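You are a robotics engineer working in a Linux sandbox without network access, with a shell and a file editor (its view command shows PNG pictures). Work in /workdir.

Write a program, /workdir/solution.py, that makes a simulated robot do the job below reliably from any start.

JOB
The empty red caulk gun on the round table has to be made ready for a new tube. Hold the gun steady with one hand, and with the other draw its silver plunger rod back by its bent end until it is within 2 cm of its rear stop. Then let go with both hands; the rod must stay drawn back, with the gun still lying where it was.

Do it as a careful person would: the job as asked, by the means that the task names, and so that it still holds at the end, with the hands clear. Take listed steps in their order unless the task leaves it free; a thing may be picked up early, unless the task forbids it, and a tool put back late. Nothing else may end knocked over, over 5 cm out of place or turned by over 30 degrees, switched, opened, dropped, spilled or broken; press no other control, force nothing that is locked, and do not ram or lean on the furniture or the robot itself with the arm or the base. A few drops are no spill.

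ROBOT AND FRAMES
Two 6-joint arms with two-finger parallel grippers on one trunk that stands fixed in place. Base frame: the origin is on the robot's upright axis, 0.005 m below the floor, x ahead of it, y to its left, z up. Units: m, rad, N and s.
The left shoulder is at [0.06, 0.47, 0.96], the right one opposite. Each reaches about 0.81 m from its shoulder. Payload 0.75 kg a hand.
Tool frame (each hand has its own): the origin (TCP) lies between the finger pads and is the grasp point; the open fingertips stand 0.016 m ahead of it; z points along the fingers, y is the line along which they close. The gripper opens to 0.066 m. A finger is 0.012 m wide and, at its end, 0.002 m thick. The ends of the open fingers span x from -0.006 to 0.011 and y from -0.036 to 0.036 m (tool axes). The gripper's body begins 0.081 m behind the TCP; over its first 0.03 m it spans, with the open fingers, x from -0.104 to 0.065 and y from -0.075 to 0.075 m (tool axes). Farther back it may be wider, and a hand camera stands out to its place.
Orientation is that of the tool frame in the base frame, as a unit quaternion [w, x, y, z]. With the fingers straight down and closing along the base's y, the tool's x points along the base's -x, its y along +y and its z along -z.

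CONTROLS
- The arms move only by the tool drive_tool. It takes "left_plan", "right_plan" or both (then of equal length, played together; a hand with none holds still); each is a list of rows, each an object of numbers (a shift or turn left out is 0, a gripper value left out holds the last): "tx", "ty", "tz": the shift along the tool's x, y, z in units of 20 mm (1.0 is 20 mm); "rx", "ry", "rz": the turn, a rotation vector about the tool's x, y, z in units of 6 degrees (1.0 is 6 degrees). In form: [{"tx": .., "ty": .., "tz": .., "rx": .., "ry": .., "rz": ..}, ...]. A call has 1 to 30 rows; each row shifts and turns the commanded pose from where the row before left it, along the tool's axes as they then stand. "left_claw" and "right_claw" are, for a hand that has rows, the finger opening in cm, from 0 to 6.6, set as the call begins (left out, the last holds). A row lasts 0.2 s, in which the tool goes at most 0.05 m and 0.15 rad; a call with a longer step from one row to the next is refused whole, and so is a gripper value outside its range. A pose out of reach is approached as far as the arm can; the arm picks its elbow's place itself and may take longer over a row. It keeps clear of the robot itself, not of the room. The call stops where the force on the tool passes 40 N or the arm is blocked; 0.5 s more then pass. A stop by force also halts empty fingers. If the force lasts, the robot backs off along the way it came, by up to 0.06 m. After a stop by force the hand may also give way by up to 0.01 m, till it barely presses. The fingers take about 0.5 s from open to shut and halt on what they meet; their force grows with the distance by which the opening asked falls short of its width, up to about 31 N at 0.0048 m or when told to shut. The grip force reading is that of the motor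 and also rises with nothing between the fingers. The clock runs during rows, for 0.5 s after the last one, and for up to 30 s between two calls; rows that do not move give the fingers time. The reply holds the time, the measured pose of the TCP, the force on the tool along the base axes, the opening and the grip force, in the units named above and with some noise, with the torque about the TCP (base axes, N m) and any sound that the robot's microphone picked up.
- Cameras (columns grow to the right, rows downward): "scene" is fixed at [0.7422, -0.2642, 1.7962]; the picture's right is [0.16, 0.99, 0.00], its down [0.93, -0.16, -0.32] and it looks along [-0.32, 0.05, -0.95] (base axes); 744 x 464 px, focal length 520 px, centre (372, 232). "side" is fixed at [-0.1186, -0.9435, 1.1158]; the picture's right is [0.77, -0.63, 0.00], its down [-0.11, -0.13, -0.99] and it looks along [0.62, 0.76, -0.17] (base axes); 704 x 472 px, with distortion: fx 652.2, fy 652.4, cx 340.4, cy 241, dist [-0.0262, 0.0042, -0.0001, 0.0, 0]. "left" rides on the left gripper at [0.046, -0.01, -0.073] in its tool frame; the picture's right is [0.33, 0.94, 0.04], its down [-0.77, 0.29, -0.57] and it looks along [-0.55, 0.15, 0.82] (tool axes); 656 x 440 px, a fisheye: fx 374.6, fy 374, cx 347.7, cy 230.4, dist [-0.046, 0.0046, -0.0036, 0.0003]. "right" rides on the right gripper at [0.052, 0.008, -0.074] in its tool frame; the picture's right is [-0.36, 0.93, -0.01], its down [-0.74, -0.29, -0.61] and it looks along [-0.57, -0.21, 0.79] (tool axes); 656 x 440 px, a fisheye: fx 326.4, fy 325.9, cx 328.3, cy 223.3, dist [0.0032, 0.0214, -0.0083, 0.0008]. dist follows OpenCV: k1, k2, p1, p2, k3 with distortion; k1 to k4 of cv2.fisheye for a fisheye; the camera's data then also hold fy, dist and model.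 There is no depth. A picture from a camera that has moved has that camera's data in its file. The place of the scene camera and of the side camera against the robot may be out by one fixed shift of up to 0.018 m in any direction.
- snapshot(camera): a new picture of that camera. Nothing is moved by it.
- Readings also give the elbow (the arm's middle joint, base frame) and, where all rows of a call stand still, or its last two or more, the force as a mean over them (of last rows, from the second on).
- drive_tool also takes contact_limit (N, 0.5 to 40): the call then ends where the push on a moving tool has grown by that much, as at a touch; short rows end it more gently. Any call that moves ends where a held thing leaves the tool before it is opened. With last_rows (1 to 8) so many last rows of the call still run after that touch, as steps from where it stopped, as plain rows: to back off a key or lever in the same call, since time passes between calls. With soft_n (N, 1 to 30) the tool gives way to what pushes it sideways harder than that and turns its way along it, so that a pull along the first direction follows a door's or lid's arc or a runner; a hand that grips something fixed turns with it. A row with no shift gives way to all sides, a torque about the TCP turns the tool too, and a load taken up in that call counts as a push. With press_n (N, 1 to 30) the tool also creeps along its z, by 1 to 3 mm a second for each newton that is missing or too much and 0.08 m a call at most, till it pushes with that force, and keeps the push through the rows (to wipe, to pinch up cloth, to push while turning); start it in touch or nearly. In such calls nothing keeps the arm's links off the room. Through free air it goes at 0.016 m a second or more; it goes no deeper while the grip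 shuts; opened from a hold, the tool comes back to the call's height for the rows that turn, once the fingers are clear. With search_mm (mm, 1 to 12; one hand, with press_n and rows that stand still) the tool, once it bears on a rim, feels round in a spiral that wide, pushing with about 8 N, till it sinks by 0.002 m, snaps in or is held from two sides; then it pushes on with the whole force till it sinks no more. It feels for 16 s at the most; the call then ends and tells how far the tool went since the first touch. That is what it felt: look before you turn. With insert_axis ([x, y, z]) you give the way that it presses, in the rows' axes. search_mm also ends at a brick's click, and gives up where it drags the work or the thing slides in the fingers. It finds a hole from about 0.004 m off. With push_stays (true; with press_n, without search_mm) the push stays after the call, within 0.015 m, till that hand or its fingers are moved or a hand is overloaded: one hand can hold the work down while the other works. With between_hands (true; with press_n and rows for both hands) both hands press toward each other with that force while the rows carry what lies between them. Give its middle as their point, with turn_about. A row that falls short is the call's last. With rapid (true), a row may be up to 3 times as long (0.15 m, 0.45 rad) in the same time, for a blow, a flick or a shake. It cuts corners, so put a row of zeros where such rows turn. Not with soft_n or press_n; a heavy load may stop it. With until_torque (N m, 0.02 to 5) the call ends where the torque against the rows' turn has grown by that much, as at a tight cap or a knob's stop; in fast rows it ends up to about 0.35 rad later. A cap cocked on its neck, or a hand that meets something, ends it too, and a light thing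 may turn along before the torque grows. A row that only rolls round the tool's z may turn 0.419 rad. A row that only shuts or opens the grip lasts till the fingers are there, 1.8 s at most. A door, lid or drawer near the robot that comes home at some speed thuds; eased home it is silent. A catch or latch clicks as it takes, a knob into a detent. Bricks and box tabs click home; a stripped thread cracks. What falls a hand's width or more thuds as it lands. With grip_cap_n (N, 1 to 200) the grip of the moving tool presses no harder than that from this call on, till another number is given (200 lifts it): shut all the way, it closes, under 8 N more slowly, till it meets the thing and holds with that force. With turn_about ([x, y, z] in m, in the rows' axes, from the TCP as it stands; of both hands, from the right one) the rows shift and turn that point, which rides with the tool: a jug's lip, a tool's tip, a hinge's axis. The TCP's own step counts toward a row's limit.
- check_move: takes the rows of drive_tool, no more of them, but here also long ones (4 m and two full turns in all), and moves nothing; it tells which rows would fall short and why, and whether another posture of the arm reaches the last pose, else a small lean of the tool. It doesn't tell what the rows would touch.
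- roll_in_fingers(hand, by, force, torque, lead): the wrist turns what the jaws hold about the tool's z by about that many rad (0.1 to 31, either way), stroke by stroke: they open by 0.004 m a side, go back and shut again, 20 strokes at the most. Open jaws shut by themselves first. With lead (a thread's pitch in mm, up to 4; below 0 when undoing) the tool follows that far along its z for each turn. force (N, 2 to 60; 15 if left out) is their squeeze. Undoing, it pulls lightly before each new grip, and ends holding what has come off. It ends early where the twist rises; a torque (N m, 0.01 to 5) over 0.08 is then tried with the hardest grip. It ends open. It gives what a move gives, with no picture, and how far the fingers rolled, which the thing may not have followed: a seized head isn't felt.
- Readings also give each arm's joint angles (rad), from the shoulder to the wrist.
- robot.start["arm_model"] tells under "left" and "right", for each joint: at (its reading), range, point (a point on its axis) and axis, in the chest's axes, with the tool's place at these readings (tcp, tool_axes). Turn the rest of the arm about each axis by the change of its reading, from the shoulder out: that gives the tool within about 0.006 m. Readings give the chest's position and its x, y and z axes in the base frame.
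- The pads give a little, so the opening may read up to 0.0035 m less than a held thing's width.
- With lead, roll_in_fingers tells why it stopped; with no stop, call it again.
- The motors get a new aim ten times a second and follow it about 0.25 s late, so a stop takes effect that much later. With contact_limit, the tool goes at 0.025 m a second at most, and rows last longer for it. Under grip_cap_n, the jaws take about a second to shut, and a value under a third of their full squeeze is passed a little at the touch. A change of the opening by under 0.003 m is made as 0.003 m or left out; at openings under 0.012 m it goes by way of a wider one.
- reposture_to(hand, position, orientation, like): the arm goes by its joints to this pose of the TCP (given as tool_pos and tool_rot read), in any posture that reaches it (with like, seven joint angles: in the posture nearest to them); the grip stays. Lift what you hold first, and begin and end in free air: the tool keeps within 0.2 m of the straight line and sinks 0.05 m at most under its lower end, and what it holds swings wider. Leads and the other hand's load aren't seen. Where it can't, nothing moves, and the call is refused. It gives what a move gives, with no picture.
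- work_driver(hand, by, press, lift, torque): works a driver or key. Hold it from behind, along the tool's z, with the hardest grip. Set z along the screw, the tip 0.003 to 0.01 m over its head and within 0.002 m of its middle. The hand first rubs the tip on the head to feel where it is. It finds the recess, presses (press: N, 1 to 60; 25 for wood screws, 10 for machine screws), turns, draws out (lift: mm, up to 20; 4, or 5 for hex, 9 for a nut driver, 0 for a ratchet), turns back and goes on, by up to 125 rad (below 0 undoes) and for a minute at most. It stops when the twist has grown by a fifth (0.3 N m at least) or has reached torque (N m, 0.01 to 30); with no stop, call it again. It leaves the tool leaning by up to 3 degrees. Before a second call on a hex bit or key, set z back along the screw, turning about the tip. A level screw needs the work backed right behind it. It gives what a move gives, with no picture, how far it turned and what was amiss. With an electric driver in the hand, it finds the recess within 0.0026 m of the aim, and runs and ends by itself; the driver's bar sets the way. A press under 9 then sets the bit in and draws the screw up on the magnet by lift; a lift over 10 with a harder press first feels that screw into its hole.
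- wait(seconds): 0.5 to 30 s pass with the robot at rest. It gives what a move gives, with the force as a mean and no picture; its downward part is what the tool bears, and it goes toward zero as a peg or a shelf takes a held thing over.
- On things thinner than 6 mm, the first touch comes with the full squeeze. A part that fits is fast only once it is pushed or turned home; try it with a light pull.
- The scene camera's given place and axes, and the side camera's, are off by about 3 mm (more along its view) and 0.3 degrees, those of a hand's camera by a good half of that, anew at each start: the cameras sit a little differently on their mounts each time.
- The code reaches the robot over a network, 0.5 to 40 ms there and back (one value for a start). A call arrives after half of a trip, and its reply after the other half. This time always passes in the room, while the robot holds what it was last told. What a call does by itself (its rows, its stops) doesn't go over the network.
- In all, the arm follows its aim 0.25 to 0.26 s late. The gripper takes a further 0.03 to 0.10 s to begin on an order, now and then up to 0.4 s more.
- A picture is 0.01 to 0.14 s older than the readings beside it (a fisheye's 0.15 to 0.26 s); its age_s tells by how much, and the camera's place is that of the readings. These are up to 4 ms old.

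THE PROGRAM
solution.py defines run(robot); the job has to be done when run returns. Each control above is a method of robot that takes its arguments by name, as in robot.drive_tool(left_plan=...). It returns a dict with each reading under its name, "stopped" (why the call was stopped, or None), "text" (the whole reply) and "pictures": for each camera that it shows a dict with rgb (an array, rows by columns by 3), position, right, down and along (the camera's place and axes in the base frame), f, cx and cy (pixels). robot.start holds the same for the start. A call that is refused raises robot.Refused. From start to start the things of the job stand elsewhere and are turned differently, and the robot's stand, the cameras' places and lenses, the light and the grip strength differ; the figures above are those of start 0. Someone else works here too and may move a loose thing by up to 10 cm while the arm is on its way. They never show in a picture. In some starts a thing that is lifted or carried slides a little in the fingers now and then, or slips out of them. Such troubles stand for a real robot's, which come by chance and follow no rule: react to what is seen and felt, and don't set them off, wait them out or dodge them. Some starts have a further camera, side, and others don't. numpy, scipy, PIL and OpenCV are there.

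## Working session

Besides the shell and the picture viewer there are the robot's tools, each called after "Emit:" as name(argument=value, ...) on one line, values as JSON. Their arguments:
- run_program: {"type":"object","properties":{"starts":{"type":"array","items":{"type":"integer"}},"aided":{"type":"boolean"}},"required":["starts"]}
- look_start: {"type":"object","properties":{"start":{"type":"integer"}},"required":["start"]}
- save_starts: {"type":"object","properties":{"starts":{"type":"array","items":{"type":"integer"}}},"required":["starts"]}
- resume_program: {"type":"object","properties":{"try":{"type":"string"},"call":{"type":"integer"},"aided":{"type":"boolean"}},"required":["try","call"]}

Start 0 reads:
time_s: 0.0
left_tool_pos: [0.4454, 0.2962, 1.0124]
left_tool_rot: [-0.007, 0.001, 1.0, 0.003]
left_ft_force: [0.6, 0.0, 0.1]
left_torque: [0.0, -0.03, -0.01]
left_width: 0.0659
left_finger_force: 0.0
left_joint angles: [0.422, 0.232, 0.0, 1.428, 0.002, 1.497, 0.421]
left_elbow: [0.1761, 0.418, 1.2379]
right_tool_pos: [0.3613, -0.6749, 1.0373]
right_tool_rot: [-0.014, 0.0, 1.0, 0.01]
right_ft_force: [-0.3, -0.6, -0.5]
right_torque: [0.0, 0.02, -0.01]
right_width: 0.0659
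right_finger_force: 0.1
right_joint angles: [-0.597, 0.042, 0.0, 1.597, 0.0, 1.538, -0.597]
right_elbow: [0.1201, -0.51, 1.257]
chest position: [0.0, 0.0, 0.96]
chest axes: [[1.0, 0.0, 0.0], [0.0, 1.0, 0.0], [0.0, 0.0, 1.0]]
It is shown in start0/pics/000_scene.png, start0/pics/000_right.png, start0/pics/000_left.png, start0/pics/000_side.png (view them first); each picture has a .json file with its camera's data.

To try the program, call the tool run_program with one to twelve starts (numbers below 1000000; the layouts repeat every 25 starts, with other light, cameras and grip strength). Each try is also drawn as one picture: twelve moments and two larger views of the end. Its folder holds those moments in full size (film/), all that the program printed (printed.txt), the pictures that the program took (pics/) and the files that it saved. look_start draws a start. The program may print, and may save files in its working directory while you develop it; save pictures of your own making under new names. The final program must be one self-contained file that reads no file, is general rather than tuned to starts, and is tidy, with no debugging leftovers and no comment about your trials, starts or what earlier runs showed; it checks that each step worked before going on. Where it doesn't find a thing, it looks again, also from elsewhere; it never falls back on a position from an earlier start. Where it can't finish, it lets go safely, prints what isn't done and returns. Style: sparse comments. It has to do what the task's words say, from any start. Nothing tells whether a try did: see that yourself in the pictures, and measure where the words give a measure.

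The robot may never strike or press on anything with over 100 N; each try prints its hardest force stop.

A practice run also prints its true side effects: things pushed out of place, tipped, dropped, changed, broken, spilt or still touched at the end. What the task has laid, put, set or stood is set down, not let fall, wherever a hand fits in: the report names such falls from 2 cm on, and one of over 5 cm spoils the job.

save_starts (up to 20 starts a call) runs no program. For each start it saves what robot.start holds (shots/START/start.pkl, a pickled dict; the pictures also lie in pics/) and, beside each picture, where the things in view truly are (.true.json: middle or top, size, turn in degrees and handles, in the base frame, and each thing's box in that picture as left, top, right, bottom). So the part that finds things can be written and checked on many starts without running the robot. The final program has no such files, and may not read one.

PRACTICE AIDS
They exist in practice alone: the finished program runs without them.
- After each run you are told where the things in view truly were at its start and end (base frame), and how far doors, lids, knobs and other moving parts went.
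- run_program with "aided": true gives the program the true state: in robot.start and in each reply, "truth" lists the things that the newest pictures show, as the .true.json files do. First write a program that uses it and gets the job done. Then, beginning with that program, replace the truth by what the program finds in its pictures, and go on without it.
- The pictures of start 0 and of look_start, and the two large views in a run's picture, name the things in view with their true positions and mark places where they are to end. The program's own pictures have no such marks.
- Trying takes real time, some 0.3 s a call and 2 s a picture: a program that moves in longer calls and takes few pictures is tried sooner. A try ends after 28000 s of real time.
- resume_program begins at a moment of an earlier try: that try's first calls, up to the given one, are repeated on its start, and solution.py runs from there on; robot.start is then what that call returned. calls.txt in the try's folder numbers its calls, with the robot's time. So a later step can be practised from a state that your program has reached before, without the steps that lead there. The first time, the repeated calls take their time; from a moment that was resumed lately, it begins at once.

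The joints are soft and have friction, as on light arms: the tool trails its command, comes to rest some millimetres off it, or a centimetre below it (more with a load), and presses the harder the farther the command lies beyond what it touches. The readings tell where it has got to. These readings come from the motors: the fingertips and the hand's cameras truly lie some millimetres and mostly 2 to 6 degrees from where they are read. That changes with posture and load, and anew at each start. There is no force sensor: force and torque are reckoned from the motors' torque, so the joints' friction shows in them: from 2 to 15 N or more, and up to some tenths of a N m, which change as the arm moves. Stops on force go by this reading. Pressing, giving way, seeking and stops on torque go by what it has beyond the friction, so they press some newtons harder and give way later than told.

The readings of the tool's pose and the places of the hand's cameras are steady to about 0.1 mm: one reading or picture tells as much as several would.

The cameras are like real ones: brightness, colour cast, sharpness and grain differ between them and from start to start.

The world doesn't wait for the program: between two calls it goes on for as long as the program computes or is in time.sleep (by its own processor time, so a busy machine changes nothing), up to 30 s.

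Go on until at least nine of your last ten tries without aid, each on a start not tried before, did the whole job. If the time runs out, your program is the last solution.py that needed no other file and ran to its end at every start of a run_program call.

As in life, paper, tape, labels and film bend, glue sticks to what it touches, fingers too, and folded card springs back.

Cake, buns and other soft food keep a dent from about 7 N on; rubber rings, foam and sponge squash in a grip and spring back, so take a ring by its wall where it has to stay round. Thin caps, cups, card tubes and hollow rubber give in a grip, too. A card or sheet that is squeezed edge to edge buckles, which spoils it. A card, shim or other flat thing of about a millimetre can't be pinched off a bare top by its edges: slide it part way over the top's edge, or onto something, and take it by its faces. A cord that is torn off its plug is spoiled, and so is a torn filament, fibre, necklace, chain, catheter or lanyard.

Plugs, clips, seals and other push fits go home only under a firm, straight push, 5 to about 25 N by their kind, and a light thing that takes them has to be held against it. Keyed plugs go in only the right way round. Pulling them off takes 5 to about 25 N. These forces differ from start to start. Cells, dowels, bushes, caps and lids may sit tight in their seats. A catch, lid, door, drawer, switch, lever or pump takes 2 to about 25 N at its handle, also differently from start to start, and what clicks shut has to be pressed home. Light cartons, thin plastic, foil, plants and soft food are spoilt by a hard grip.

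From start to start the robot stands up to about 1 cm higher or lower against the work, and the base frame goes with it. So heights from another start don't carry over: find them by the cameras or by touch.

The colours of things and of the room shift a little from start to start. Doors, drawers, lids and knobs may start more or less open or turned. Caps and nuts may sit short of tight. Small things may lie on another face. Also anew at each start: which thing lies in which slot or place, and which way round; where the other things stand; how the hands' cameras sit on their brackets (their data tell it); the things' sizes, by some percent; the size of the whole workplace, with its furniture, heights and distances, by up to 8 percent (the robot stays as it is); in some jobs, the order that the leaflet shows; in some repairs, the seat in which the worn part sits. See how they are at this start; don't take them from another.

```bash
cd /workdir && ls -laR . | head -50 && cat start0/pics/*.json; nproc; free -g; python3 -c "import cv2, scipy, numpy; print(cv2.__version__, scipy.__version__, numpy.__version__)"; pip list 2>/dev/null
```

```text
.:
total 16
drwxr-xr-x  4 agent agent 4096 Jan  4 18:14 .
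drwxr-xr-x 22 root  root  4096 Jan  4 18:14 ..
drwxr-xr-x  2 agent agent 4096 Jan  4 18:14 pics
drwxr-xr-x  3 agent agent 4096 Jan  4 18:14 start0

./pics:
total 8
drwxr-xr-x 2 agent agent 4096 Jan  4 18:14 .
drwxr-xr-x 4 agent agent 4096 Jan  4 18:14 ..

./start0:
total 12
drwxr-xr-x 3 agent agent 4096 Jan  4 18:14 .
drwxr-xr-x 4 agent agent 4096 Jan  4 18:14 ..
drwxr-xr-x 2 agent agent 4096 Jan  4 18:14 pics

./start0/pics:
total 1704
drwxr-xr-x 2 agent agent   4096 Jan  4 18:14 .
drwxr-xr-x 3 agent agent   4096 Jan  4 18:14 ..
-rw-r--r-- 1 agent agent    272 Jan  1  1970 000_left.json
-rw-r--r-- 1 agent agent 347178 Jan  1  1970 000_left.png
-rw-r--r-- 1 agent agent    272 Jan  1  1970 000_right.json
-rw-r--r-- 1 agent agent 389924 Jan  1  1970 000_right.png
-rw-r--r-- 1 agent agent    196 Jan  1  1970 000_scene.json
-rw-r--r-- 1 agent agent 538111 Jan  1  1970 000_scene.png
-rw-r--r-- 1 agent agent    276 Jan  1  1970 000_side.json
-rw-r--r-- 1 agent agent 435918 Jan  1  1970 000_side.png
{"position": [0.4, 0.2857, 1.0864], "right": [-0.3262, 0.9447, -0.0327], "down": [0.7799, 0.2885, 0.5554], "along": [0.5343, 0.1556, -0.8309], "f": 374.6, "cx": 347.7, "cy": 230.4, "fy": 374.0, "dist": [-0.046, 0.0046, -0.0036, 0.0003], "model": "fisheye", "age_s": 0.236}{"position": [0.31, -0.6678, 1.113], "right": [0.3562, 0.9341, 0.0205], "down": [0.7539, -0.3004, 0.5843], "along": [0.552, -0.1928, -0.8113], "f": 326.4, "cx": 328.3, "cy": 223.3, "fy": 325.9, "dist": [0.0032, 0.0214, -0.0083, 0.0008], "model": "fisheye", "age_s": 0.218}{"position": [0.7422, -0.2642, 1.7962], "right": [0.1646, 0.9864, 0.0], "down": [0.9341, -0.1559, -0.3212], "along": [-0.3168, 0.0529, -0.947], "f": 520.0, "cx": 372.0, "cy": 232.0, "age_s": 0.05}{"position": [-0.1186, -0.9435, 1.1158], "right": [0.7737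, -0.6336, 0.0], "down": [-0.1077, -0.1315, -0.9855], "along": [0.6244, 0.7624, -0.1699], "f": 652.2, "cx": 340.4, "cy": 241.0, "fy": 652.4, "dist": [-0.0262, 0.0042, -0.0001, 0.0, 0], "model": "radial", "age_s": 0.089}2
               total        used        free      shared  buff/cache   available
Mem:               3           0           3           0           0           3
Swap:              0           0           0
4.12.0 1.16.1 2.3.5
```

View /workdir/start0/pics/000_scene.png

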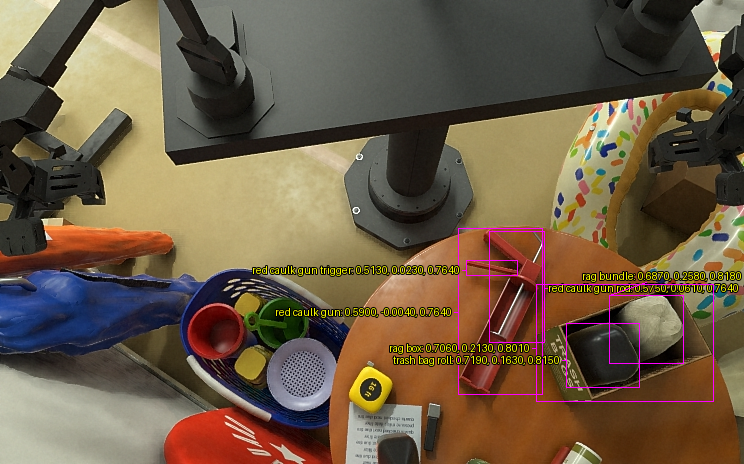

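View /workdir/start0/pics/000_right.png

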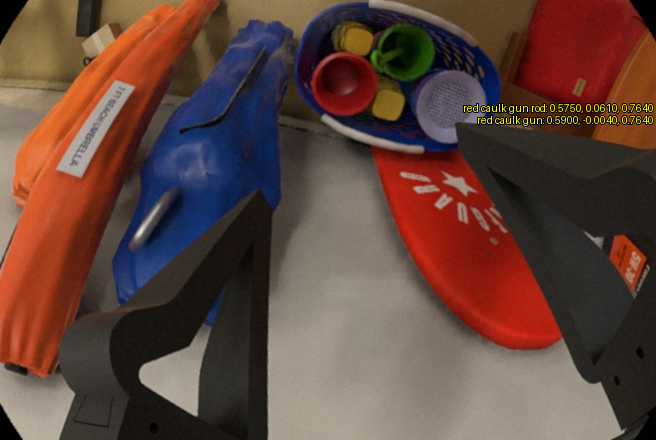

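View /workdir/start0/pics/000_left.png

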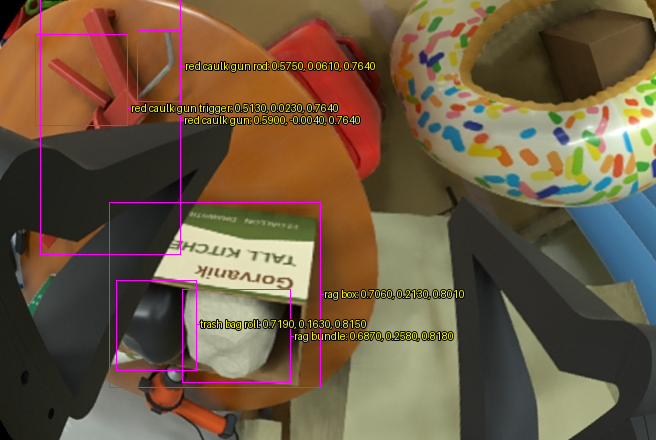

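View /workdir/start0/pics/000_side.png

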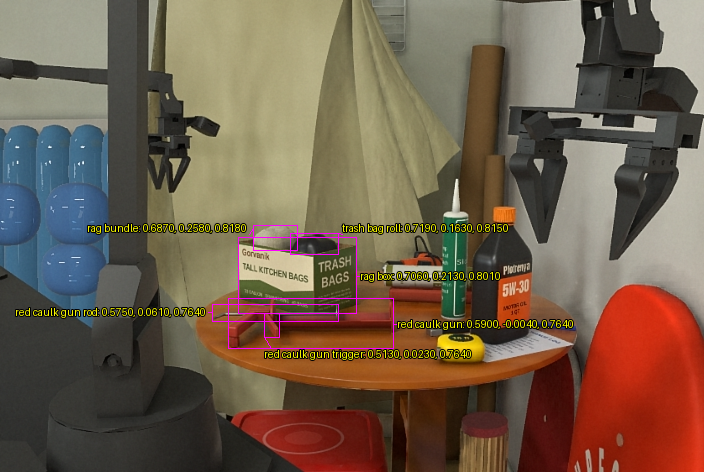

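Emit:
save_starts(starts=[0,1,2,3,4,5,6,7,8,9,10,11,12,13,14,15,16,17,18,19])

```text
shots/0: start.pkl, pics/000_scene.true.json, pics/000_right.true.json, pics/000_left.true.json, pics/000_side.true.json
shots/1: start.pkl, pics/000_scene.true.json, pics/000_right.true.json, pics/000_left.true.json, pics/000_side.true.json
shots/2: start.pkl, pics/000_scene.true.json, pics/000_right.true.json, pics/000_left.true.json, pics/000_side.true.json
shots/3: start.pkl, pics/000_scene.true.json, pics/000_right.true.json, pics/000_left.true.json, pics/000_side.true.json
shots/4: start.pkl, pics/000_scene.true.json, pics/000_right.true.json, pics/000_left.true.json, pics/000_side.true.json
shots/5: start.pkl, pics/000_scene.true.json, pics/000_right.true.json, pics/000_left.true.json, pics/000_side.true.json
shots/6: start.pkl, pics/000_scene.true.json, pics/000_right.true.json, pics/000_left.true.json, pics/000_side.true.json
shots/7: start.pkl, pics/000_scene.true.json, pics/000_right.true.json, pics/000_left.true.json, pics/000_side.true.json
shots/8: start.pkl, pics/000_scene.true.json, pics/000_right.true.json, pics/000_left.true.json, pics/000_side.true.json
shots/9: start.pkl, pics/000_scene.true.json, pics/000_right.true.json, pics/000_left.true.json, pics/000_side.true.json
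shots/10: start.pkl, pics/000_scene.true.json, pics/000_right.true.json, pics/000_left.true.json, pics/000_side.true.json
shots/11: start.pkl, pics/000_scene.true.json, pics/000_right.true.json, pics/000_left.true.json, pics/000_side.true.json
shots/12: start.pkl, pics/000_scene.true.json, pics/000_right.true.json, pics/000_left.true.json, pics/000_side.true.json
shots/13: start.pkl, pics/000_scene.true.json, pics/000_right.true.json, pics/000_left.true.json, pics/000_side.true.json
shots/14: start.pkl, pics/000_scene.true.json, pics/000_right.true.json, pics/000_left.true.json, pics/000_side.true.json
shots/15: start.pkl, pics/000_scene.true.json, pics/000_right.true.json, pics/000_left.true.json, pics/000_side.true.json
shots/16: start.pkl, pics/000_scene.true.json, pics/000_right.true.json, pics/000_left.true.json, pics/000_side.true.json
shots/17: start.pkl, pics/000_scene.true.json, pics/000_right.true.json, pics/000_left.true.json, pics/000_side.true.json
shots/18: start.pkl, pics/000_scene.true.json, pics/000_right.true.json, pics/000_left.true.json, pics/000_side.true.json
shots/19: start.pkl, pics/000_scene.true.json, pics/000_right.true.json, pics/000_left.true.json, pics/000_side.true.json
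```

```bash
cd /workdir && ls -R shots/0 && for f in shots/0/pics/*.true.json; do echo $f; cat $f; echo; done; python3 -c "
import pickle
s=pickle.load(open('shots/0/start.pkl','rb'))
for k,v in s.items():
    if k=='pictures':
        for c,p in v.items(): print(c,{a:(b if a!='rgb' else b.shape) for a,b in p.items()})
    else: print(k,repr(v))
"
```

```text
shots/0:
pics
start.pkl

shots/0/pics:
000_left.json
000_left.png
000_left.true.json
000_right.json
000_right.png
000_right.true.json
000_scene.json
000_scene.png
000_scene.true.json
000_side.json
000_side.png
000_side.true.json
shots/0/pics/000_left.true.json
{"time_s": 0.0, "things": [{"name": "red caulk gun", "centre": [0.59, -0.004, 0.764], "size": [0.304, 0.147, 0.06], "yaw": -39.0, "tilt": 0, "foot_top_z": [0.734, 0.794], "box": [40, -19, 180, 254]}, {"name": "red caulk gun rod", "centre": [0.575, 0.061, 0.764], "moves": "slides", "axis": [0.77, -0.63, 0.0], "now": 0.12, "shut_open": [0.0, 0.16], "box": [137, 30, 181, 101]}, {"name": "rag bundle", "centre": [0.687, 0.258, 0.818], "corners": [[0.723, 0.305, 0.775], [0.639, 0.282, 0.861], [0.65, 0.215, 0.859], [0.734, 0.233, 0.772]], "top_z": 0.903, "box": [182, 289, 290, 382]}, {"name": "rag box", "centre": [0.706, 0.213, 0.801], "size": [0.235, 0.134, 0.134], "yaw": -81.0, "tilt": 0, "foot_top_z": [0.734, 0.868], "box": [109, 202, 320, 387]}, {"name": "trash bag roll", "centre": [0.719, 0.163, 0.815], "size": [0.099, 0.104, 0.157], "yaw": -81.0, "tilt": 6, "foot_top_z": [0.73, 0.9], "box": [116, 280, 196, 370]}, {"name": "red caulk gun trigger", "centre": [0.513, 0.023, 0.764], "handles": [[0.501, -0.004, 0.764]], "moves": "turns", "axis": [0.0, 0.0, -1.0], "pivot": [0.536, 0.08, 0.764], "now": -0.0, "shut_open": [0.0, 24.0], "box": [35, 34, 127, 125]}]}
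shots/0/pics/000_right.true.json
{"time_s": 0.0, "things": [{"name": "red caulk gun", "centre": [0.59, -0.004, 0.764], "size": [0.304, 0.147, 0.06], "yaw": -39.0, "tilt": 0, "foot_top_z": [0.734, 0.794], "box": [671, 90, 702, 145]}, {"name": "red caulk gun rod", "centre": [0.575, 0.061, 0.764], "moves": "slides", "axis": [0.77, -0.63, 0.0], "now": 0.12, "shut_open": [0.0, 0.16], "box": [694, 113, 698, 119]}, {"name": "rag bundle", "centre": [0.687, 0.258, 0.818], "corners": [[0.723, 0.305, 0.775], [0.639, 0.282, 0.861], [0.65, 0.215, 0.859], [0.734, 0.233, 0.772]], "top_z": 0.903}, {"name": "rag box", "centre": [0.706, 0.213, 0.801], "size": [0.235, 0.134, 0.134], "yaw": -81.0, "tilt": 0, "foot_top_z": [0.734, 0.868]}, {"name": "trash bag roll", "centre": [0.719, 0.163, 0.815], "size": [0.099, 0.104, 0.157], "yaw": -81.0, "tilt": 6, "foot_top_z": [0.73, 0.9]}, {"name": "red caulk gun trigger", "centre": [0.513, 0.023, 0.764], "handles": [[0.501, -0.004, 0.764]], "moves": "turns", "axis": [0.0, 0.0, -1.0], "pivot": [0.536, 0.08, 0.764], "now": -0.0, "shut_open": [0.0, 24.0]}]}
shots/0/pics/000_scene.true.json
{"time_s": 0.0, "things": [{"name": "red caulk gun", "centre": [0.59, -0.004, 0.764], "size": [0.304, 0.147, 0.06], "yaw": -39.0, "tilt": 0, "foot_top_z": [0.734, 0.794], "box": [458, 228, 542, 394]}, {"name": "red caulk gun rod", "centre": [0.575, 0.061, 0.764], "moves": "slides", "axis": [0.77, -0.63, 0.0], "now": 0.12, "shut_open": [0.0, 0.16], "box": [489, 231, 544, 342]}, {"name": "rag bundle", "centre": [0.687, 0.258, 0.818], "corners": [[0.723, 0.305, 0.775], [0.639, 0.282, 0.861], [0.65, 0.215, 0.859], [0.734, 0.233, 0.772]], "top_z": 0.903, "box": [609, 295, 683, 363]}, {"name": "rag box", "centre": [0.706, 0.213, 0.801], "size": [0.235, 0.134, 0.134], "yaw":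 -81.0, "tilt": 0, "foot_top_z": [0.734, 0.868], "box": [536, 284, 713, 401]}, {"name": "trash bag roll", "centre": [0.719, 0.163, 0.815], "size": [0.099, 0.104, 0.157], "yaw": -81.0, "tilt": 6, "foot_top_z": [0.73, 0.9], "box": [566, 323, 639, 387]}, {"name": "red caulk gun trigger", "centre": [0.513, 0.023, 0.764], "handles": [[0.501, -0.004, 0.764]], "moves": "turns", "axis": [0.0, 0.0, -1.0], "pivot": [0.536, 0.08, 0.764], "now": -0.0, "shut_open": [0.0, 24.0], "box": [466, 260, 517, 275]}]}
shots/0/pics/000_side.true.json
{"time_s": 0.0, "things": [{"name": "red caulk gun", "centre": [0.59, -0.004, 0.764], "size": [0.304, 0.147, 0.06], "yaw": -39.0, "tilt": 0, "foot_top_z": [0.734, 0.794], "box": [228, 298, 393, 348]}, {"name": "red caulk gun rod", "centre": [0.575, 0.061, 0.764], "moves": "slides", "axis": [0.77, -0.63, 0.0], "now": 0.12, "shut_open": [0.0, 0.16], "box": [212, 304, 338, 321]}, {"name": "rag bundle", "centre": [0.687, 0.258, 0.818], "corners": [[0.723, 0.305, 0.775], [0.639, 0.282, 0.861], [0.65, 0.215, 0.859], [0.734, 0.233, 0.772]], "top_z": 0.903, "box": [253, 225, 297, 250]}, {"name": "rag box", "centre": [0.706, 0.213, 0.801], "size": [0.235, 0.134, 0.134], "yaw": -81.0, "tilt": 0, "foot_top_z": [0.734, 0.868], "box": [238, 237, 356, 313]}, {"name": "trash bag roll", "centre": [0.719, 0.163, 0.815], "size": [0.099, 0.104, 0.157], "yaw": -81.0, "tilt": 6, "foot_top_z": [0.73, 0.9], "box": [290, 233, 338, 254]}, {"name": "red caulk gun trigger", "centre": [0.513, 0.023, 0.764], "handles": [[0.501, -0.004, 0.764]], "moves": "turns", "axis": [0.0, 0.0, -1.0], "pivot": [0.536, 0.08, 0.764], "now": -0.0, "shut_open": [0.0, 24.0], "box": [264, 313, 279, 337]}]}
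stopped None
text 'time_s: 0.0\nleft_tool_pos: [0.4454, 0.2962, 1.0124]\nleft_tool_rot: [-0.007, 0.001, 1.0, 0.003]\nleft_ft_force: [0.6, 0.0, 0.1]\nleft_torque: [0.0, -0.03, -0.01]\nleft_width: 0.0659\nleft_finger_force: 0.0\nleft_joint angles: [0.422, 0.232, 0.0, 1.428, 0.002, 1.497, 0.421]\nleft_elbow: [0.1761, 0.418, 1.2379]\nright_tool_pos: [0.3613, -0.6749, 1.0373]\nright_tool_rot: [-0.014, 0.0, 1.0, 0.01]\nright_ft_force: [-0.3, -0.6, -0.5]\nright_torque: [0.0, 0.02, -0.01]\nright_width: 0.0659\nright_finger_force: 0.1\nright_joint angles: [-0.597, 0.042, 0.0, 1.597, 0.0, 1.538, -0.597]\nright_elbow: [0.1201, -0.51, 1.257]\nchest position: [0.0, 0.0, 0.96]\nchest axes: [[1.0, 0.0, 0.0], [0.0, 1.0, 0.0], [0.0, 0.0, 1.0]]'
time_s 0.0
left_tool_pos [0.4454, 0.2962, 1.0124]
left_tool_rot [-0.007, 0.001, 1.0, 0.003]
left_ft_force [0.6, 0.0, 0.1]
left_torque [0.0, -0.03, -0.01]
left_width 0.0659
left_finger_force 0.0
left_joint angles [0.422, 0.232, 0.0, 1.428, 0.002, 1.497, 0.421]
left_elbow [0.1761, 0.418, 1.2379]
right_tool_pos [0.3613, -0.6749, 1.0373]
right_tool_rot [-0.014, 0.0, 1.0, 0.01]
right_ft_force [-0.3, -0.6, -0.5]
right_torque [0.0, 0.02, -0.01]
right_width 0.0659
right_finger_force 0.1
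right_joint angles [-0.597, 0.042, 0.0, 1.597, 0.0, 1.538, -0.597]
right_elbow [0.1201, -0.51, 1.257]
chest position [0.0, 0.0, 0.96]
chest axes [[1.0, 0.0, 0.0], [0.0, 1.0, 0.0], [0.0, 0.0, 1.0]]
scene {'position': array([ 0.7422, -0.2642,  1.7962]), 'right': array([0.1646, 0.9864, 0.    ]), 'down': array([ 0.9341, -0.1559, -0.3212]), 'along': array([-0.3168,  0.0529, -0.947 ]), 'f': 520.0, 'cx': 372.0, 'cy': 232.0, 'age_s': 0.05, 'rgb': (464, 744, 3)}
right {'position': array([ 0.31  , -0.6678,  1.113 ]), 'right': array([0.3562, 0.9341, 0.0205]), 'down': array([ 0.7539, -0.3004,  0.5843]), 'along': array([ 0.552 , -0.1928, -0.8113]), 'f': 326.4, 'cx': 328.3, 'cy': 223.3, 'fy': 325.9, 'dist': array([ 0.0032,  0.0214, -0.0083,  0.0008]), 'model': 'fisheye', 'age_s': 0.218, 'rgb': (440, 656, 3)}
left {'position': array([0.4   , 0.2857, 1.0864]), 'right': array([-0.3262,  0.9447, -0.0327]), 'down': array([0.7799, 0.2885, 0.5554]), 'along': array([ 0.5343,  0.1556, -0.8309]), 'f': 374.6, 'cx': 347.7, 'cy': 230.4, 'fy': 374.0, 'dist': array([-0.046 ,  0.0046, -0.0036,  0.0003]), 'model': 'fisheye', 'age_s': 0.236, 'rgb': (440, 656, 3)}
side {'position': array([-0.1186, -0.9435,  1.1158]), 'right': array([ 0.7737, -0.6336,  0.    ]), 'down': array([-0.1077, -0.1315, -0.9855]), 'along': array([ 0.6244,  0.7624, -0.1699]), 'f': 652.2, 'cx': 340.4, 'cy': 241.0, 'fy': 652.4, 'dist': array([-0.0262,  0.0042, -0.0001,  0.    ,  0.    ]), 'model': 'radial', 'age_s': 0.089, 'rgb': (472, 704, 3)}
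arm_model {'left': {'at': [0.42307, 0.23126, 0.0, 1.42733, 0.00157, 1.49767, 0.4208], 'range': [[-3.05433, 3.05433], [-1.81514, 1.22173], [0.0, 0.0], [0.03491, 3.10669], [-3.05433, 3.05433], [-1.8326, 2.19911], [-3.05433, 3.05433]], 'point': [[0.06, 0.47, -0.048], [0.06, 0.47, 0.0], [0.06, 0.47, 0.0], [0.1756, 0.418, 0.2784], [0.3572, 0.3362, 0.2608], [0.4481, 0.2953, 0.252], [0.4466, 0.2958, 0.1473]], 'axis': [[0.0, 0.0, -1.0], [0.4105, 0.9119, 0.0], [0.0, 0.0, 0.0], [0.4105, 0.9119, 0.0], [-0.9083, 0.4089, 0.0877], [0.4104, 0.9119, -0.0015], [0.0141, -0.0047, 0.9999]], 'slides': [False, False, False, False, False, False, False], 'tcp': [0.4453, 0.2962, 0.0523], 'tool_axes': [[-0.9999, 0.0013, 0.0133], [0.0014, 1.0, 0.0047], [-0.0133, 0.0047, -0.9999]]}, 'right': {'at': [-0.59725, 0.04154, 0.0, 1.59698, -0.00035, 1.53798, -0.59708], 'range': [[-3.05433, 3.05433], [-1.81514, 1.22173], [0.0, 0.0], [0.03491, 3.10669], [-3.05433, 3.05433], [-1.8326, 2.19911], [-3.05433, 3.05433]], 'point': [[0.06, -0.47, -0.0481], [0.06, -0.47, 0.0], [0.06, -0.47, 0.0], [0.1195, -0.5105, 0.2973], [0.2845, -0.6227, 0.2837], [0.367, -0.6788, 0.277], [0.364, -0.6768, 0.1723]], 'axis': [[0.0, 0.0, 1.0], [0.5624, 0.8269, 0.0], [0.0, 0.0, 0.0], [0.5624, 0.8269, 0.0], [0.825, -0.5611, -0.0677], [0.5624, 0.8269, -0.0004], [-0.029, 0.0193, -0.9994]], 'slides': [False, False, False, False, False, False, False], 'tcp': [0.3613, -0.675, 0.0773], 'tool_axes': [[-0.9996, 0.0007, 0.0282], [0.0012, 0.9998, 0.0192], [-0.0282, 0.0193, -0.9994]]}}
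```

Emit:
save_starts(starts=[20,21,22,23,24,25,26,27,28,29,30,31,32,33,34,35,36,37,38,39])

```text
shots/20: start.pkl, pics/000_scene.true.json, pics/000_right.true.json, pics/000_left.true.json, pics/000_side.true.json
shots/21: start.pkl, pics/000_scene.true.json, pics/000_right.true.json, pics/000_left.true.json, pics/000_side.true.json
shots/22: start.pkl, pics/000_scene.true.json, pics/000_right.true.json, pics/000_left.true.json, pics/000_side.true.json
shots/23: start.pkl, pics/000_scene.true.json, pics/000_right.true.json, pics/000_left.true.json, pics/000_side.true.json
shots/24: start.pkl, pics/000_scene.true.json, pics/000_right.true.json, pics/000_left.true.json, pics/000_side.true.json
shots/25: start.pkl, pics/000_scene.true.json, pics/000_right.true.json, pics/000_left.true.json, pics/000_side.true.json
shots/26: start.pkl, pics/000_scene.true.json, pics/000_right.true.json, pics/000_left.true.json, pics/000_side.true.json
shots/27: start.pkl, pics/000_scene.true.json, pics/000_right.true.json, pics/000_left.true.json, pics/000_side.true.json
shots/28: start.pkl, pics/000_scene.true.json, pics/000_right.true.json, pics/000_left.true.json, pics/000_side.true.json
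shots/29: start.pkl, pics/000_scene.true.json, pics/000_right.true.json, pics/000_left.true.json, pics/000_side.true.json
shots/30: start.pkl, pics/000_scene.true.json, pics/000_right.true.json, pics/000_left.true.json, pics/000_side.true.json
shots/31: start.pkl, pics/000_scene.true.json, pics/000_right.true.json, pics/000_left.true.json, pics/000_side.true.json
shots/32: start.pkl, pics/000_scene.true.json, pics/000_right.true.json, pics/000_left.true.json, pics/000_side.true.json
shots/33: start.pkl, pics/000_scene.true.json, pics/000_right.true.json, pics/000_left.true.json, pics/000_side.true.json
shots/34: start.pkl, pics/000_scene.true.json, pics/000_right.true.json, pics/000_left.true.json, pics/000_side.true.json
shots/35: start.pkl, pics/000_scene.true.json, pics/000_right.true.json, pics/000_left.true.json, pics/000_side.true.json
shots/36: start.pkl, pics/000_scene.true.json, pics/000_right.true.json, pics/000_left.true.json, pics/000_side.true.json
shots/37: start.pkl, pics/000_scene.true.json, pics/000_right.true.json, pics/000_left.true.json, pics/000_side.true.json
shots/38: start.pkl, pics/000_scene.true.json, pics/000_right.true.json, pics/000_left.true.json, pics/000_side.true.json
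shots/39: start.pkl, pics/000_scene.true.json, pics/000_right.true.json, pics/000_left.true.json, pics/000_side.true.json
```

```bash
cd /workdir && mkdir -p dev && cat > dev/common.py <<'EOF'
import pickle, json, glob, os, numpy as np, cv2
def load(s):
    st=pickle.load(open(f'/workdir/shots/{s}/start.pkl','rb'))
    T={}
    for f in sorted(glob.glob(f'/workdir/shots/{s}/pics/*.true.json')):
        for t in json.load(open(f))['things']:
            T.setdefault(t['name'],t)
    for t in json.load(open(f'/workdir/shots/{s}/pics/000_scene.true.json'))['things']:
        T[t['name']]=t
    return st,T
def grid(ims,n):
    h=max(i.shape[0] for i in ims); w=max(i.shape[1] for i in ims)
    r=(len(ims)+n-1)//n
    out=np.zeros((r*h,n*w,3),np.uint8)
    for k,i in enumerate(ims):
        out[k//n*h:k//n*h+i.shape[0],k%n*w:k%n*w+i.shape[1]]=i
    return out
def save(name,rgb): cv2.imwrite(name,np.ascontiguousarray(rgb[...,::-1]))
EOF
cd dev && python3 -c "
from common import *
for s in range(40):
    st,T=load(s)
    g=T['red caulk gun'];r=T['red caulk gun rod'];t=T.get('red caulk gun trigger')
    print(s,g['centre'],g['size'],g['yaw'],g['foot_top_z'],'rod',r['centre'],r['axis'],r['now'],r['shut_open'],t['axis'],t['pivot'],'side' in st['pictures'],st['pictures']['scene']['position'],st['pictures']['scene']['f'],st['pictures']['scene']['rgb'].shape)
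"
```

```text
0 [0.59, -0.004, 0.764] [0.304, 0.147, 0.06] -39.0 [0.734, 0.794] rod [0.575, 0.061, 0.764] [0.77, -0.63, 0.0] 0.12 [0.0, 0.16] [0.0, 0.0, -1.0] [0.536, 0.08, 0.764] True [ 0.7422 -0.2642  1.7962] 520.0 (464, 744, 3)
1 [0.526, -0.086, 0.759] [0.304, 0.147, 0.06] -35.0 [0.729, 0.789] rod [0.507, -0.021, 0.759] [0.82, -0.58, 0.0] 0.12 [0.0, 0.16] [0.0, 0.0, -1.0] [0.466, -0.005, 0.759] True [ 0.734  -0.0765  1.6191] 485.0 (464, 744, 3)
2 [0.592, -0.026, 0.763] [0.304, 0.147, 0.06] -40.0 [0.733, 0.793] rod [0.578, 0.04, 0.763] [0.77, -0.64, 0.0] 0.12 [0.0, 0.16] [0.0, 0.0, -1.0] [0.539, 0.059, 0.763] True [-0.0979 -0.1143  2.0957] 637.4 (464, 744, 3)
3 [0.55, -0.033, 0.748] [0.304, 0.147, 0.06] -25.0 [0.702, 0.794] rod [0.52, 0.027, 0.754] [0.9, -0.43, 0.02] 0.12 [0.0, 0.16] [0.1, 0.15, -0.98] [0.477, 0.036, 0.751] True [0.5311 0.0983 1.6645] 637.4 (464, 744, 3)
4 [0.511, 0.012, 0.757] [0.304, 0.147, 0.06] -35.0 [0.71, 0.803] rod [0.492, 0.076, 0.763] [0.82, -0.57, 0.02] 0.12 [0.0, 0.16] [0.12, 0.14, -0.98] [0.451, 0.092, 0.76] True [0.6139 0.0792 1.6308] 532.0 (464, 744, 3)
5 [0.554, -0.094, 0.756] [0.304, 0.147, 0.06] -57.0 [0.726, 0.786] rod [0.56, -0.027, 0.756] [0.55, -0.84, 0.0] 0.12 [0.0, 0.16] [0.0, 0.0, -1.0] [0.528, 0.003, 0.756] True [0.1975 0.0032 1.6026] 637.4 (464, 744, 3)
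6 [0.507, -0.156, 0.744] [0.304, 0.147, 0.06] -49.0 [0.698, 0.791] rod [0.503, -0.089, 0.751] [0.65, -0.76, 0.02] 0.12 [0.0, 0.16] [0.15, 0.1, -0.98] [0.468, -0.064, 0.748] True [0.6119 0.0137 1.6159] 637.4 (464, 744, 3)
7 [0.533, -0.115, 0.746] [0.304, 0.147, 0.06] -43.0 [0.699, 0.792] rod [0.522, -0.049, 0.752] [0.73, -0.68, 0.02] 0.12 [0.0, 0.16] [0.14, 0.12, -0.98] [0.484, -0.027, 0.749] True [0.3415 0.0588 1.6467] 637.4 (464, 744, 3)
8 [0.549, -0.114, 0.759] [0.304, 0.147, 0.06] -24.0 [0.729, 0.789] rod [0.517, -0.054, 0.759] [0.92, -0.4, 0.0] 0.12 [0.0, 0.16] [0.0, 0.0, -1.0] [0.474, -0.046, 0.759] True [ 0.5655 -0.1627  1.6759] 523.2 (464, 744, 3)
9 [0.52, -0.188, 0.765] [0.304, 0.147, 0.06] 26.0 [0.735, 0.795] rod [0.454, -0.174, 0.765] [0.9, 0.44, 0.0] 0.12 [0.0, 0.16] [0.0, 0.0, -1.0] [0.42, -0.202, 0.765] True [ 0.5842 -0.2248  1.6659] 521.5 (464, 744, 3)
10 [0.565, -0.091, 0.758] [0.304, 0.147, 0.06] 39.0 [0.728, 0.788] rod [0.498, -0.092, 0.758] [0.77, 0.64, 0.0] 0.12 [0.0, 0.16] [0.0, 0.0, -1.0] [0.472, -0.127, 0.758] True [ 0.4486 -0.2426  1.6694] 637.4 (464, 744, 3)
11 [0.586, -0.143, 0.759] [0.304, 0.147, 0.06] -51.0 [0.729, 0.789] rod [0.586, -0.076, 0.759] [0.63, -0.78, 0.0] 0.12 [0.0, 0.16] [0.0, 0.0, -1.0] [0.551, -0.049, 0.759] True [0.6481 0.0225 1.6525] 637.4 (464, 744, 3)
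12 [0.552, -0.145, 0.763] [0.304, 0.147, 0.06] -31.0 [0.733, 0.793] rod [0.528, -0.082, 0.763] [0.86, -0.52, 0.0] 0.12 [0.0, 0.16] [0.0, 0.0, -1.0] [0.487, -0.069, 0.763] True [ 0.652  -0.2037  1.6602] 500.9 (464, 744, 3)
13 [0.555, -0.102, 0.749] [0.304, 0.147, 0.06] -53.0 [0.719, 0.78] rod [0.556, -0.035, 0.749] [0.61, -0.79, 0.0] 0.12 [0.0, 0.16] [0.0, 0.0, -1.0] [0.523, -0.008, 0.749] True [0.5453 0.0597 1.6491] 637.4 (464, 744, 3)
14 [0.541, -0.176, 0.754] [0.304, 0.147, 0.06] 33.0 [0.724, 0.784] rod [0.474, -0.169, 0.754] [0.84, 0.54, 0.0] 0.12 [0.0, 0.16] [0.0, 0.0, -1.0] [0.444, -0.201, 0.754] True [ 0.7    -0.2321  1.6128] 491.7 (464, 744, 3)
15 [0.573, -0.019, 0.757] [0.304, 0.147, 0.06] -34.0 [0.727, 0.787] rod [0.552, 0.045, 0.757] [0.83, -0.56, 0.0] 0.12 [0.0, 0.16] [0.0, 0.0, -1.0] [0.512, 0.061, 0.757] True [0.6404 0.1225 1.6493] 539.5 (464, 744, 3)
16 [0.517, -0.102, 0.755] [0.304, 0.147, 0.06] -39.0 [0.709, 0.802] rod [0.502, -0.037, 0.762] [0.77, -0.64, 0.02] 0.12 [0.0, 0.16] [0.13, 0.13, -0.98] [0.463, -0.018, 0.759] True [ 0.1304 -0.0385  1.6106] 637.4 (464, 744, 3)
17 [0.558, -0.114, 0.753] [0.304, 0.147, 0.06] -19.0 [0.723, 0.783] rod [0.522, -0.058, 0.753] [0.94, -0.33, 0.0] 0.12 [0.0, 0.16] [0.0, 0.0, -1.0] [0.479, -0.053, 0.753] True [0.6004 0.0408 1.6728] 637.4 (464, 744, 3)
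18 [0.534, -0.022, 0.757] [0.304, 0.147, 0.06] -45.0 [0.727, 0.788] rod [0.526, 0.045, 0.757] [0.71, -0.7, 0.0] 0.12 [0.0, 0.16] [0.0, 0.0, -1.0] [0.488, 0.067, 0.757] True [0.5446 0.143  1.6453] 637.4 (464, 744, 3)
19 [0.564, 0.011, 0.767] [0.304, 0.147, 0.06] 130.0 [0.737, 0.797] rod [0.566, -0.056, 0.767] [-0.64, 0.77, 0.0] 0.12 [0.0, 0.16] [0.0, 0.0, -1.0] [0.601, -0.082, 0.767] True [0.2868 0.0184 1.6314] 637.4 (464, 744, 3)
20 [0.554, -0.081, 0.759] [0.304, 0.147, 0.06] -49.0 [0.729, 0.789] rod [0.551, -0.014, 0.759] [0.65, -0.76, 0.0] 0.12 [0.0, 0.16] [0.0, 0.0, -1.0] [0.516, 0.011, 0.759] True [0.3995 0.0152 1.6692] 597.5 (464, 744, 3)
21 [0.58, -0.021, 0.761] [0.304, 0.147, 0.06] 72.0 [0.731, 0.791] rod [0.524, -0.058, 0.761] [0.31, 0.95, 0.0] 0.12 [0.0, 0.16] [0.0, 0.0, -1.0] [0.52, -0.102, 0.761] True [0.5451 0.0118 1.6766] 503.7 (464, 744, 3)
22 [0.513, -0.142, 0.752] [0.304, 0.147, 0.06] 39.0 [0.722, 0.782] rod [0.446, -0.143, 0.752] [0.78, 0.63, 0.0] 0.12 [0.0, 0.16] [0.0, 0.0, -1.0] [0.419, -0.177, 0.752] True [ 0.5765 -0.1557  1.6509] 456.2 (464, 744, 3)
23 [0.506, -0.09, 0.759] [0.304, 0.147, 0.06] 108.0 [0.729, 0.789] rod [0.483, -0.153, 0.759] [-0.31, 0.95, 0.0] 0.12 [0.0, 0.16] [0.0, 0.0, -1.0] [0.506, -0.19, 0.759] True [ 0.5878 -0.2404  1.6497] 501.7 (464, 744, 3)
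24 [0.514, -0.087, 0.754] [0.304, 0.147, 0.06] -63.0 [0.724, 0.784] rod [0.527, -0.021, 0.754] [0.45, -0.89, 0.0] 0.12 [0.0, 0.16] [0.0, 0.0, -1.0] [0.5, 0.013, 0.754] True [ 0.7296 -0.0893  1.6061] 483.2 (464, 744, 3)
25 [0.59, -0.004, 0.764] [0.304, 0.147, 0.06] -39.0 [0.734, 0.794] rod [0.575, 0.061, 0.764] [0.77, -0.63, 0.0] 0.12 [0.0, 0.16] [0.0, 0.0, -1.0] [0.536, 0.08, 0.764] True [ 0.6652 -0.2913  1.7819] 637.4 (464, 744, 3)
26 [0.526, -0.086, 0.759] [0.304, 0.147, 0.06] -35.0 [0.729, 0.789] rod [0.507, -0.021, 0.759] [0.82, -0.58, 0.0] 0.12 [0.0, 0.16] [0.0, 0.0, -1.0] [0.466, -0.005, 0.759] True [ 7.2990e-01 -2.0000e-04  1.9914e+00] 637.4 (464, 744, 3)
27 [0.592, -0.026, 0.763] [0.304, 0.147, 0.06] -40.0 [0.733, 0.793] rod [0.578, 0.039, 0.763] [0.77, -0.64, 0.0] 0.12 [0.0, 0.16] [0.0, 0.0, -1.0] [0.539, 0.059, 0.763] True [ 0.4829 -0.1747  1.8229] 637.4 (464, 744, 3)
28 [0.55, -0.033, 0.748] [0.304, 0.147, 0.06] -25.0 [0.702, 0.794] rod [0.52, 0.027, 0.754] [0.9, -0.43, 0.02] 0.12 [0.0, 0.16] [0.1, 0.15, -0.98] [0.477, 0.036, 0.751] True [ 0.5189 -0.0077  1.6735] 490.0 (464, 744, 3)
29 [0.511, 0.012, 0.757] [0.304, 0.147, 0.06] -35.0 [0.71, 0.803] rod [0.492, 0.076, 0.763] [0.82, -0.57, 0.02] 0.12 [0.0, 0.16] [0.12, 0.14, -0.98] [0.451, 0.092, 0.76] True [0.3768 0.1835 1.6395] 637.4 (464, 744, 3)
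30 [0.554, -0.094, 0.756] [0.304, 0.147, 0.06] -57.0 [0.726, 0.786] rod [0.56, -0.027, 0.756] [0.55, -0.84, 0.0] 0.12 [0.0, 0.16] [0.0, 0.0, -1.0] [0.528, 0.003, 0.756] True [0.7046 0.0164 1.6153] 578.4 (464, 744, 3)
31 [0.506, -0.156, 0.744] [0.304, 0.147, 0.06] -49.0 [0.698, 0.791] rod [0.503, -0.089, 0.751] [0.65, -0.76, 0.02] 0.12 [0.0, 0.16] [0.15, 0.1, -0.98] [0.468, -0.064, 0.748] True [ 0.6953 -0.0415  1.5931] 562.1 (464, 744, 3)
32 [0.533, -0.115, 0.746] [0.304, 0.147, 0.06] -43.0 [0.699, 0.792] rod [0.522, -0.049, 0.752] [0.73, -0.68, 0.02] 0.12 [0.0, 0.16] [0.14, 0.12, -0.98] [0.484, -0.028, 0.749] True [0.0686 0.1767 1.9174] 637.4 (464, 744, 3)
33 [0.549, -0.114, 0.759] [0.304, 0.147, 0.06] -24.0 [0.729, 0.789] rod [0.517, -0.054, 0.759] [0.92, -0.4, 0.0] 0.12 [0.0, 0.16] [0.0, 0.0, -1.0] [0.474, -0.046, 0.759] True [ 0.5688 -0.2534  1.6689] 617.1 (464, 744, 3)
34 [0.52, -0.188, 0.765] [0.304, 0.147, 0.06] 26.0 [0.735, 0.795] rod [0.454, -0.174, 0.765] [0.9, 0.44, 0.0] 0.12 [0.0, 0.16] [0.0, 0.0, -1.0] [0.42, -0.202, 0.765] True [ 0.5853 -0.2254  1.6713] 516.9 (464, 744, 3)
35 [0.565, -0.091, 0.758] [0.304, 0.147, 0.06] 39.0 [0.728, 0.788] rod [0.498, -0.092, 0.758] [0.77, 0.64, 0.0] 0.12 [0.0, 0.16] [0.0, 0.0, -1.0] [0.472, -0.127, 0.758] True [ 0.3766 -0.0584  1.6722] 636.5 (464, 744, 3)
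36 [0.586, -0.143, 0.759] [0.304, 0.147, 0.06] -51.0 [0.729, 0.789] rod [0.586, -0.076, 0.759] [0.63, -0.78, 0.0] 0.12 [0.0, 0.16] [0.0, 0.0, -1.0] [0.551, -0.049, 0.759] True [ 0.6289 -0.158   1.6583] 522.3 (464, 744, 3)
37 [0.552, -0.145, 0.763] [0.304, 0.147, 0.06] -31.0 [0.733, 0.793] rod [0.528, -0.082, 0.763] [0.86, -0.52, 0.0] 0.12 [0.0, 0.16] [0.0, 0.0, -1.0] [0.487, -0.069, 0.763] True [ 0.5015 -0.1358  1.6869] 544.5 (464, 744, 3)
38 [0.555, -0.103, 0.749] [0.304, 0.147, 0.06] -53.0 [0.719, 0.78] rod [0.556, -0.035, 0.749] [0.61, -0.79, 0.0] 0.12 [0.0, 0.16] [0.0, 0.0, -1.0] [0.523, -0.008, 0.749] True [0.4921 0.079  1.6532] 637.4 (464, 744, 3)
39 [0.541, -0.175, 0.754] [0.304, 0.147, 0.06] 33.0 [0.724, 0.784] rod [0.474, -0.169, 0.754] [0.84, 0.54, 0.0] 0.12 [0.0, 0.16] [0.0, 0.0, -1.0] [0.444, -0.201, 0.754] True [ 0.5736 -0.2507  1.6563] 508.7 (464, 744, 3)
```

```bash
cd /workdir/dev && python3 -c "
from common import *
for k,rng in enumerate([range(1,13),range(13,25)]):
    ims=[]
    for s in rng:
        st,T=load(s)
        im=cv2.resize(st['pictures']['scene']['rgb'],None,fx=.8,fy=.8,interpolation=cv2.INTER_AREA).copy()
        cv2.putText(im,str(s),(5,25),0,1,(255,255,0),2)
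        ims.append(im)
    save(f'm{k}.png',grid(ims,3))
"
```

```text
(no output)
```

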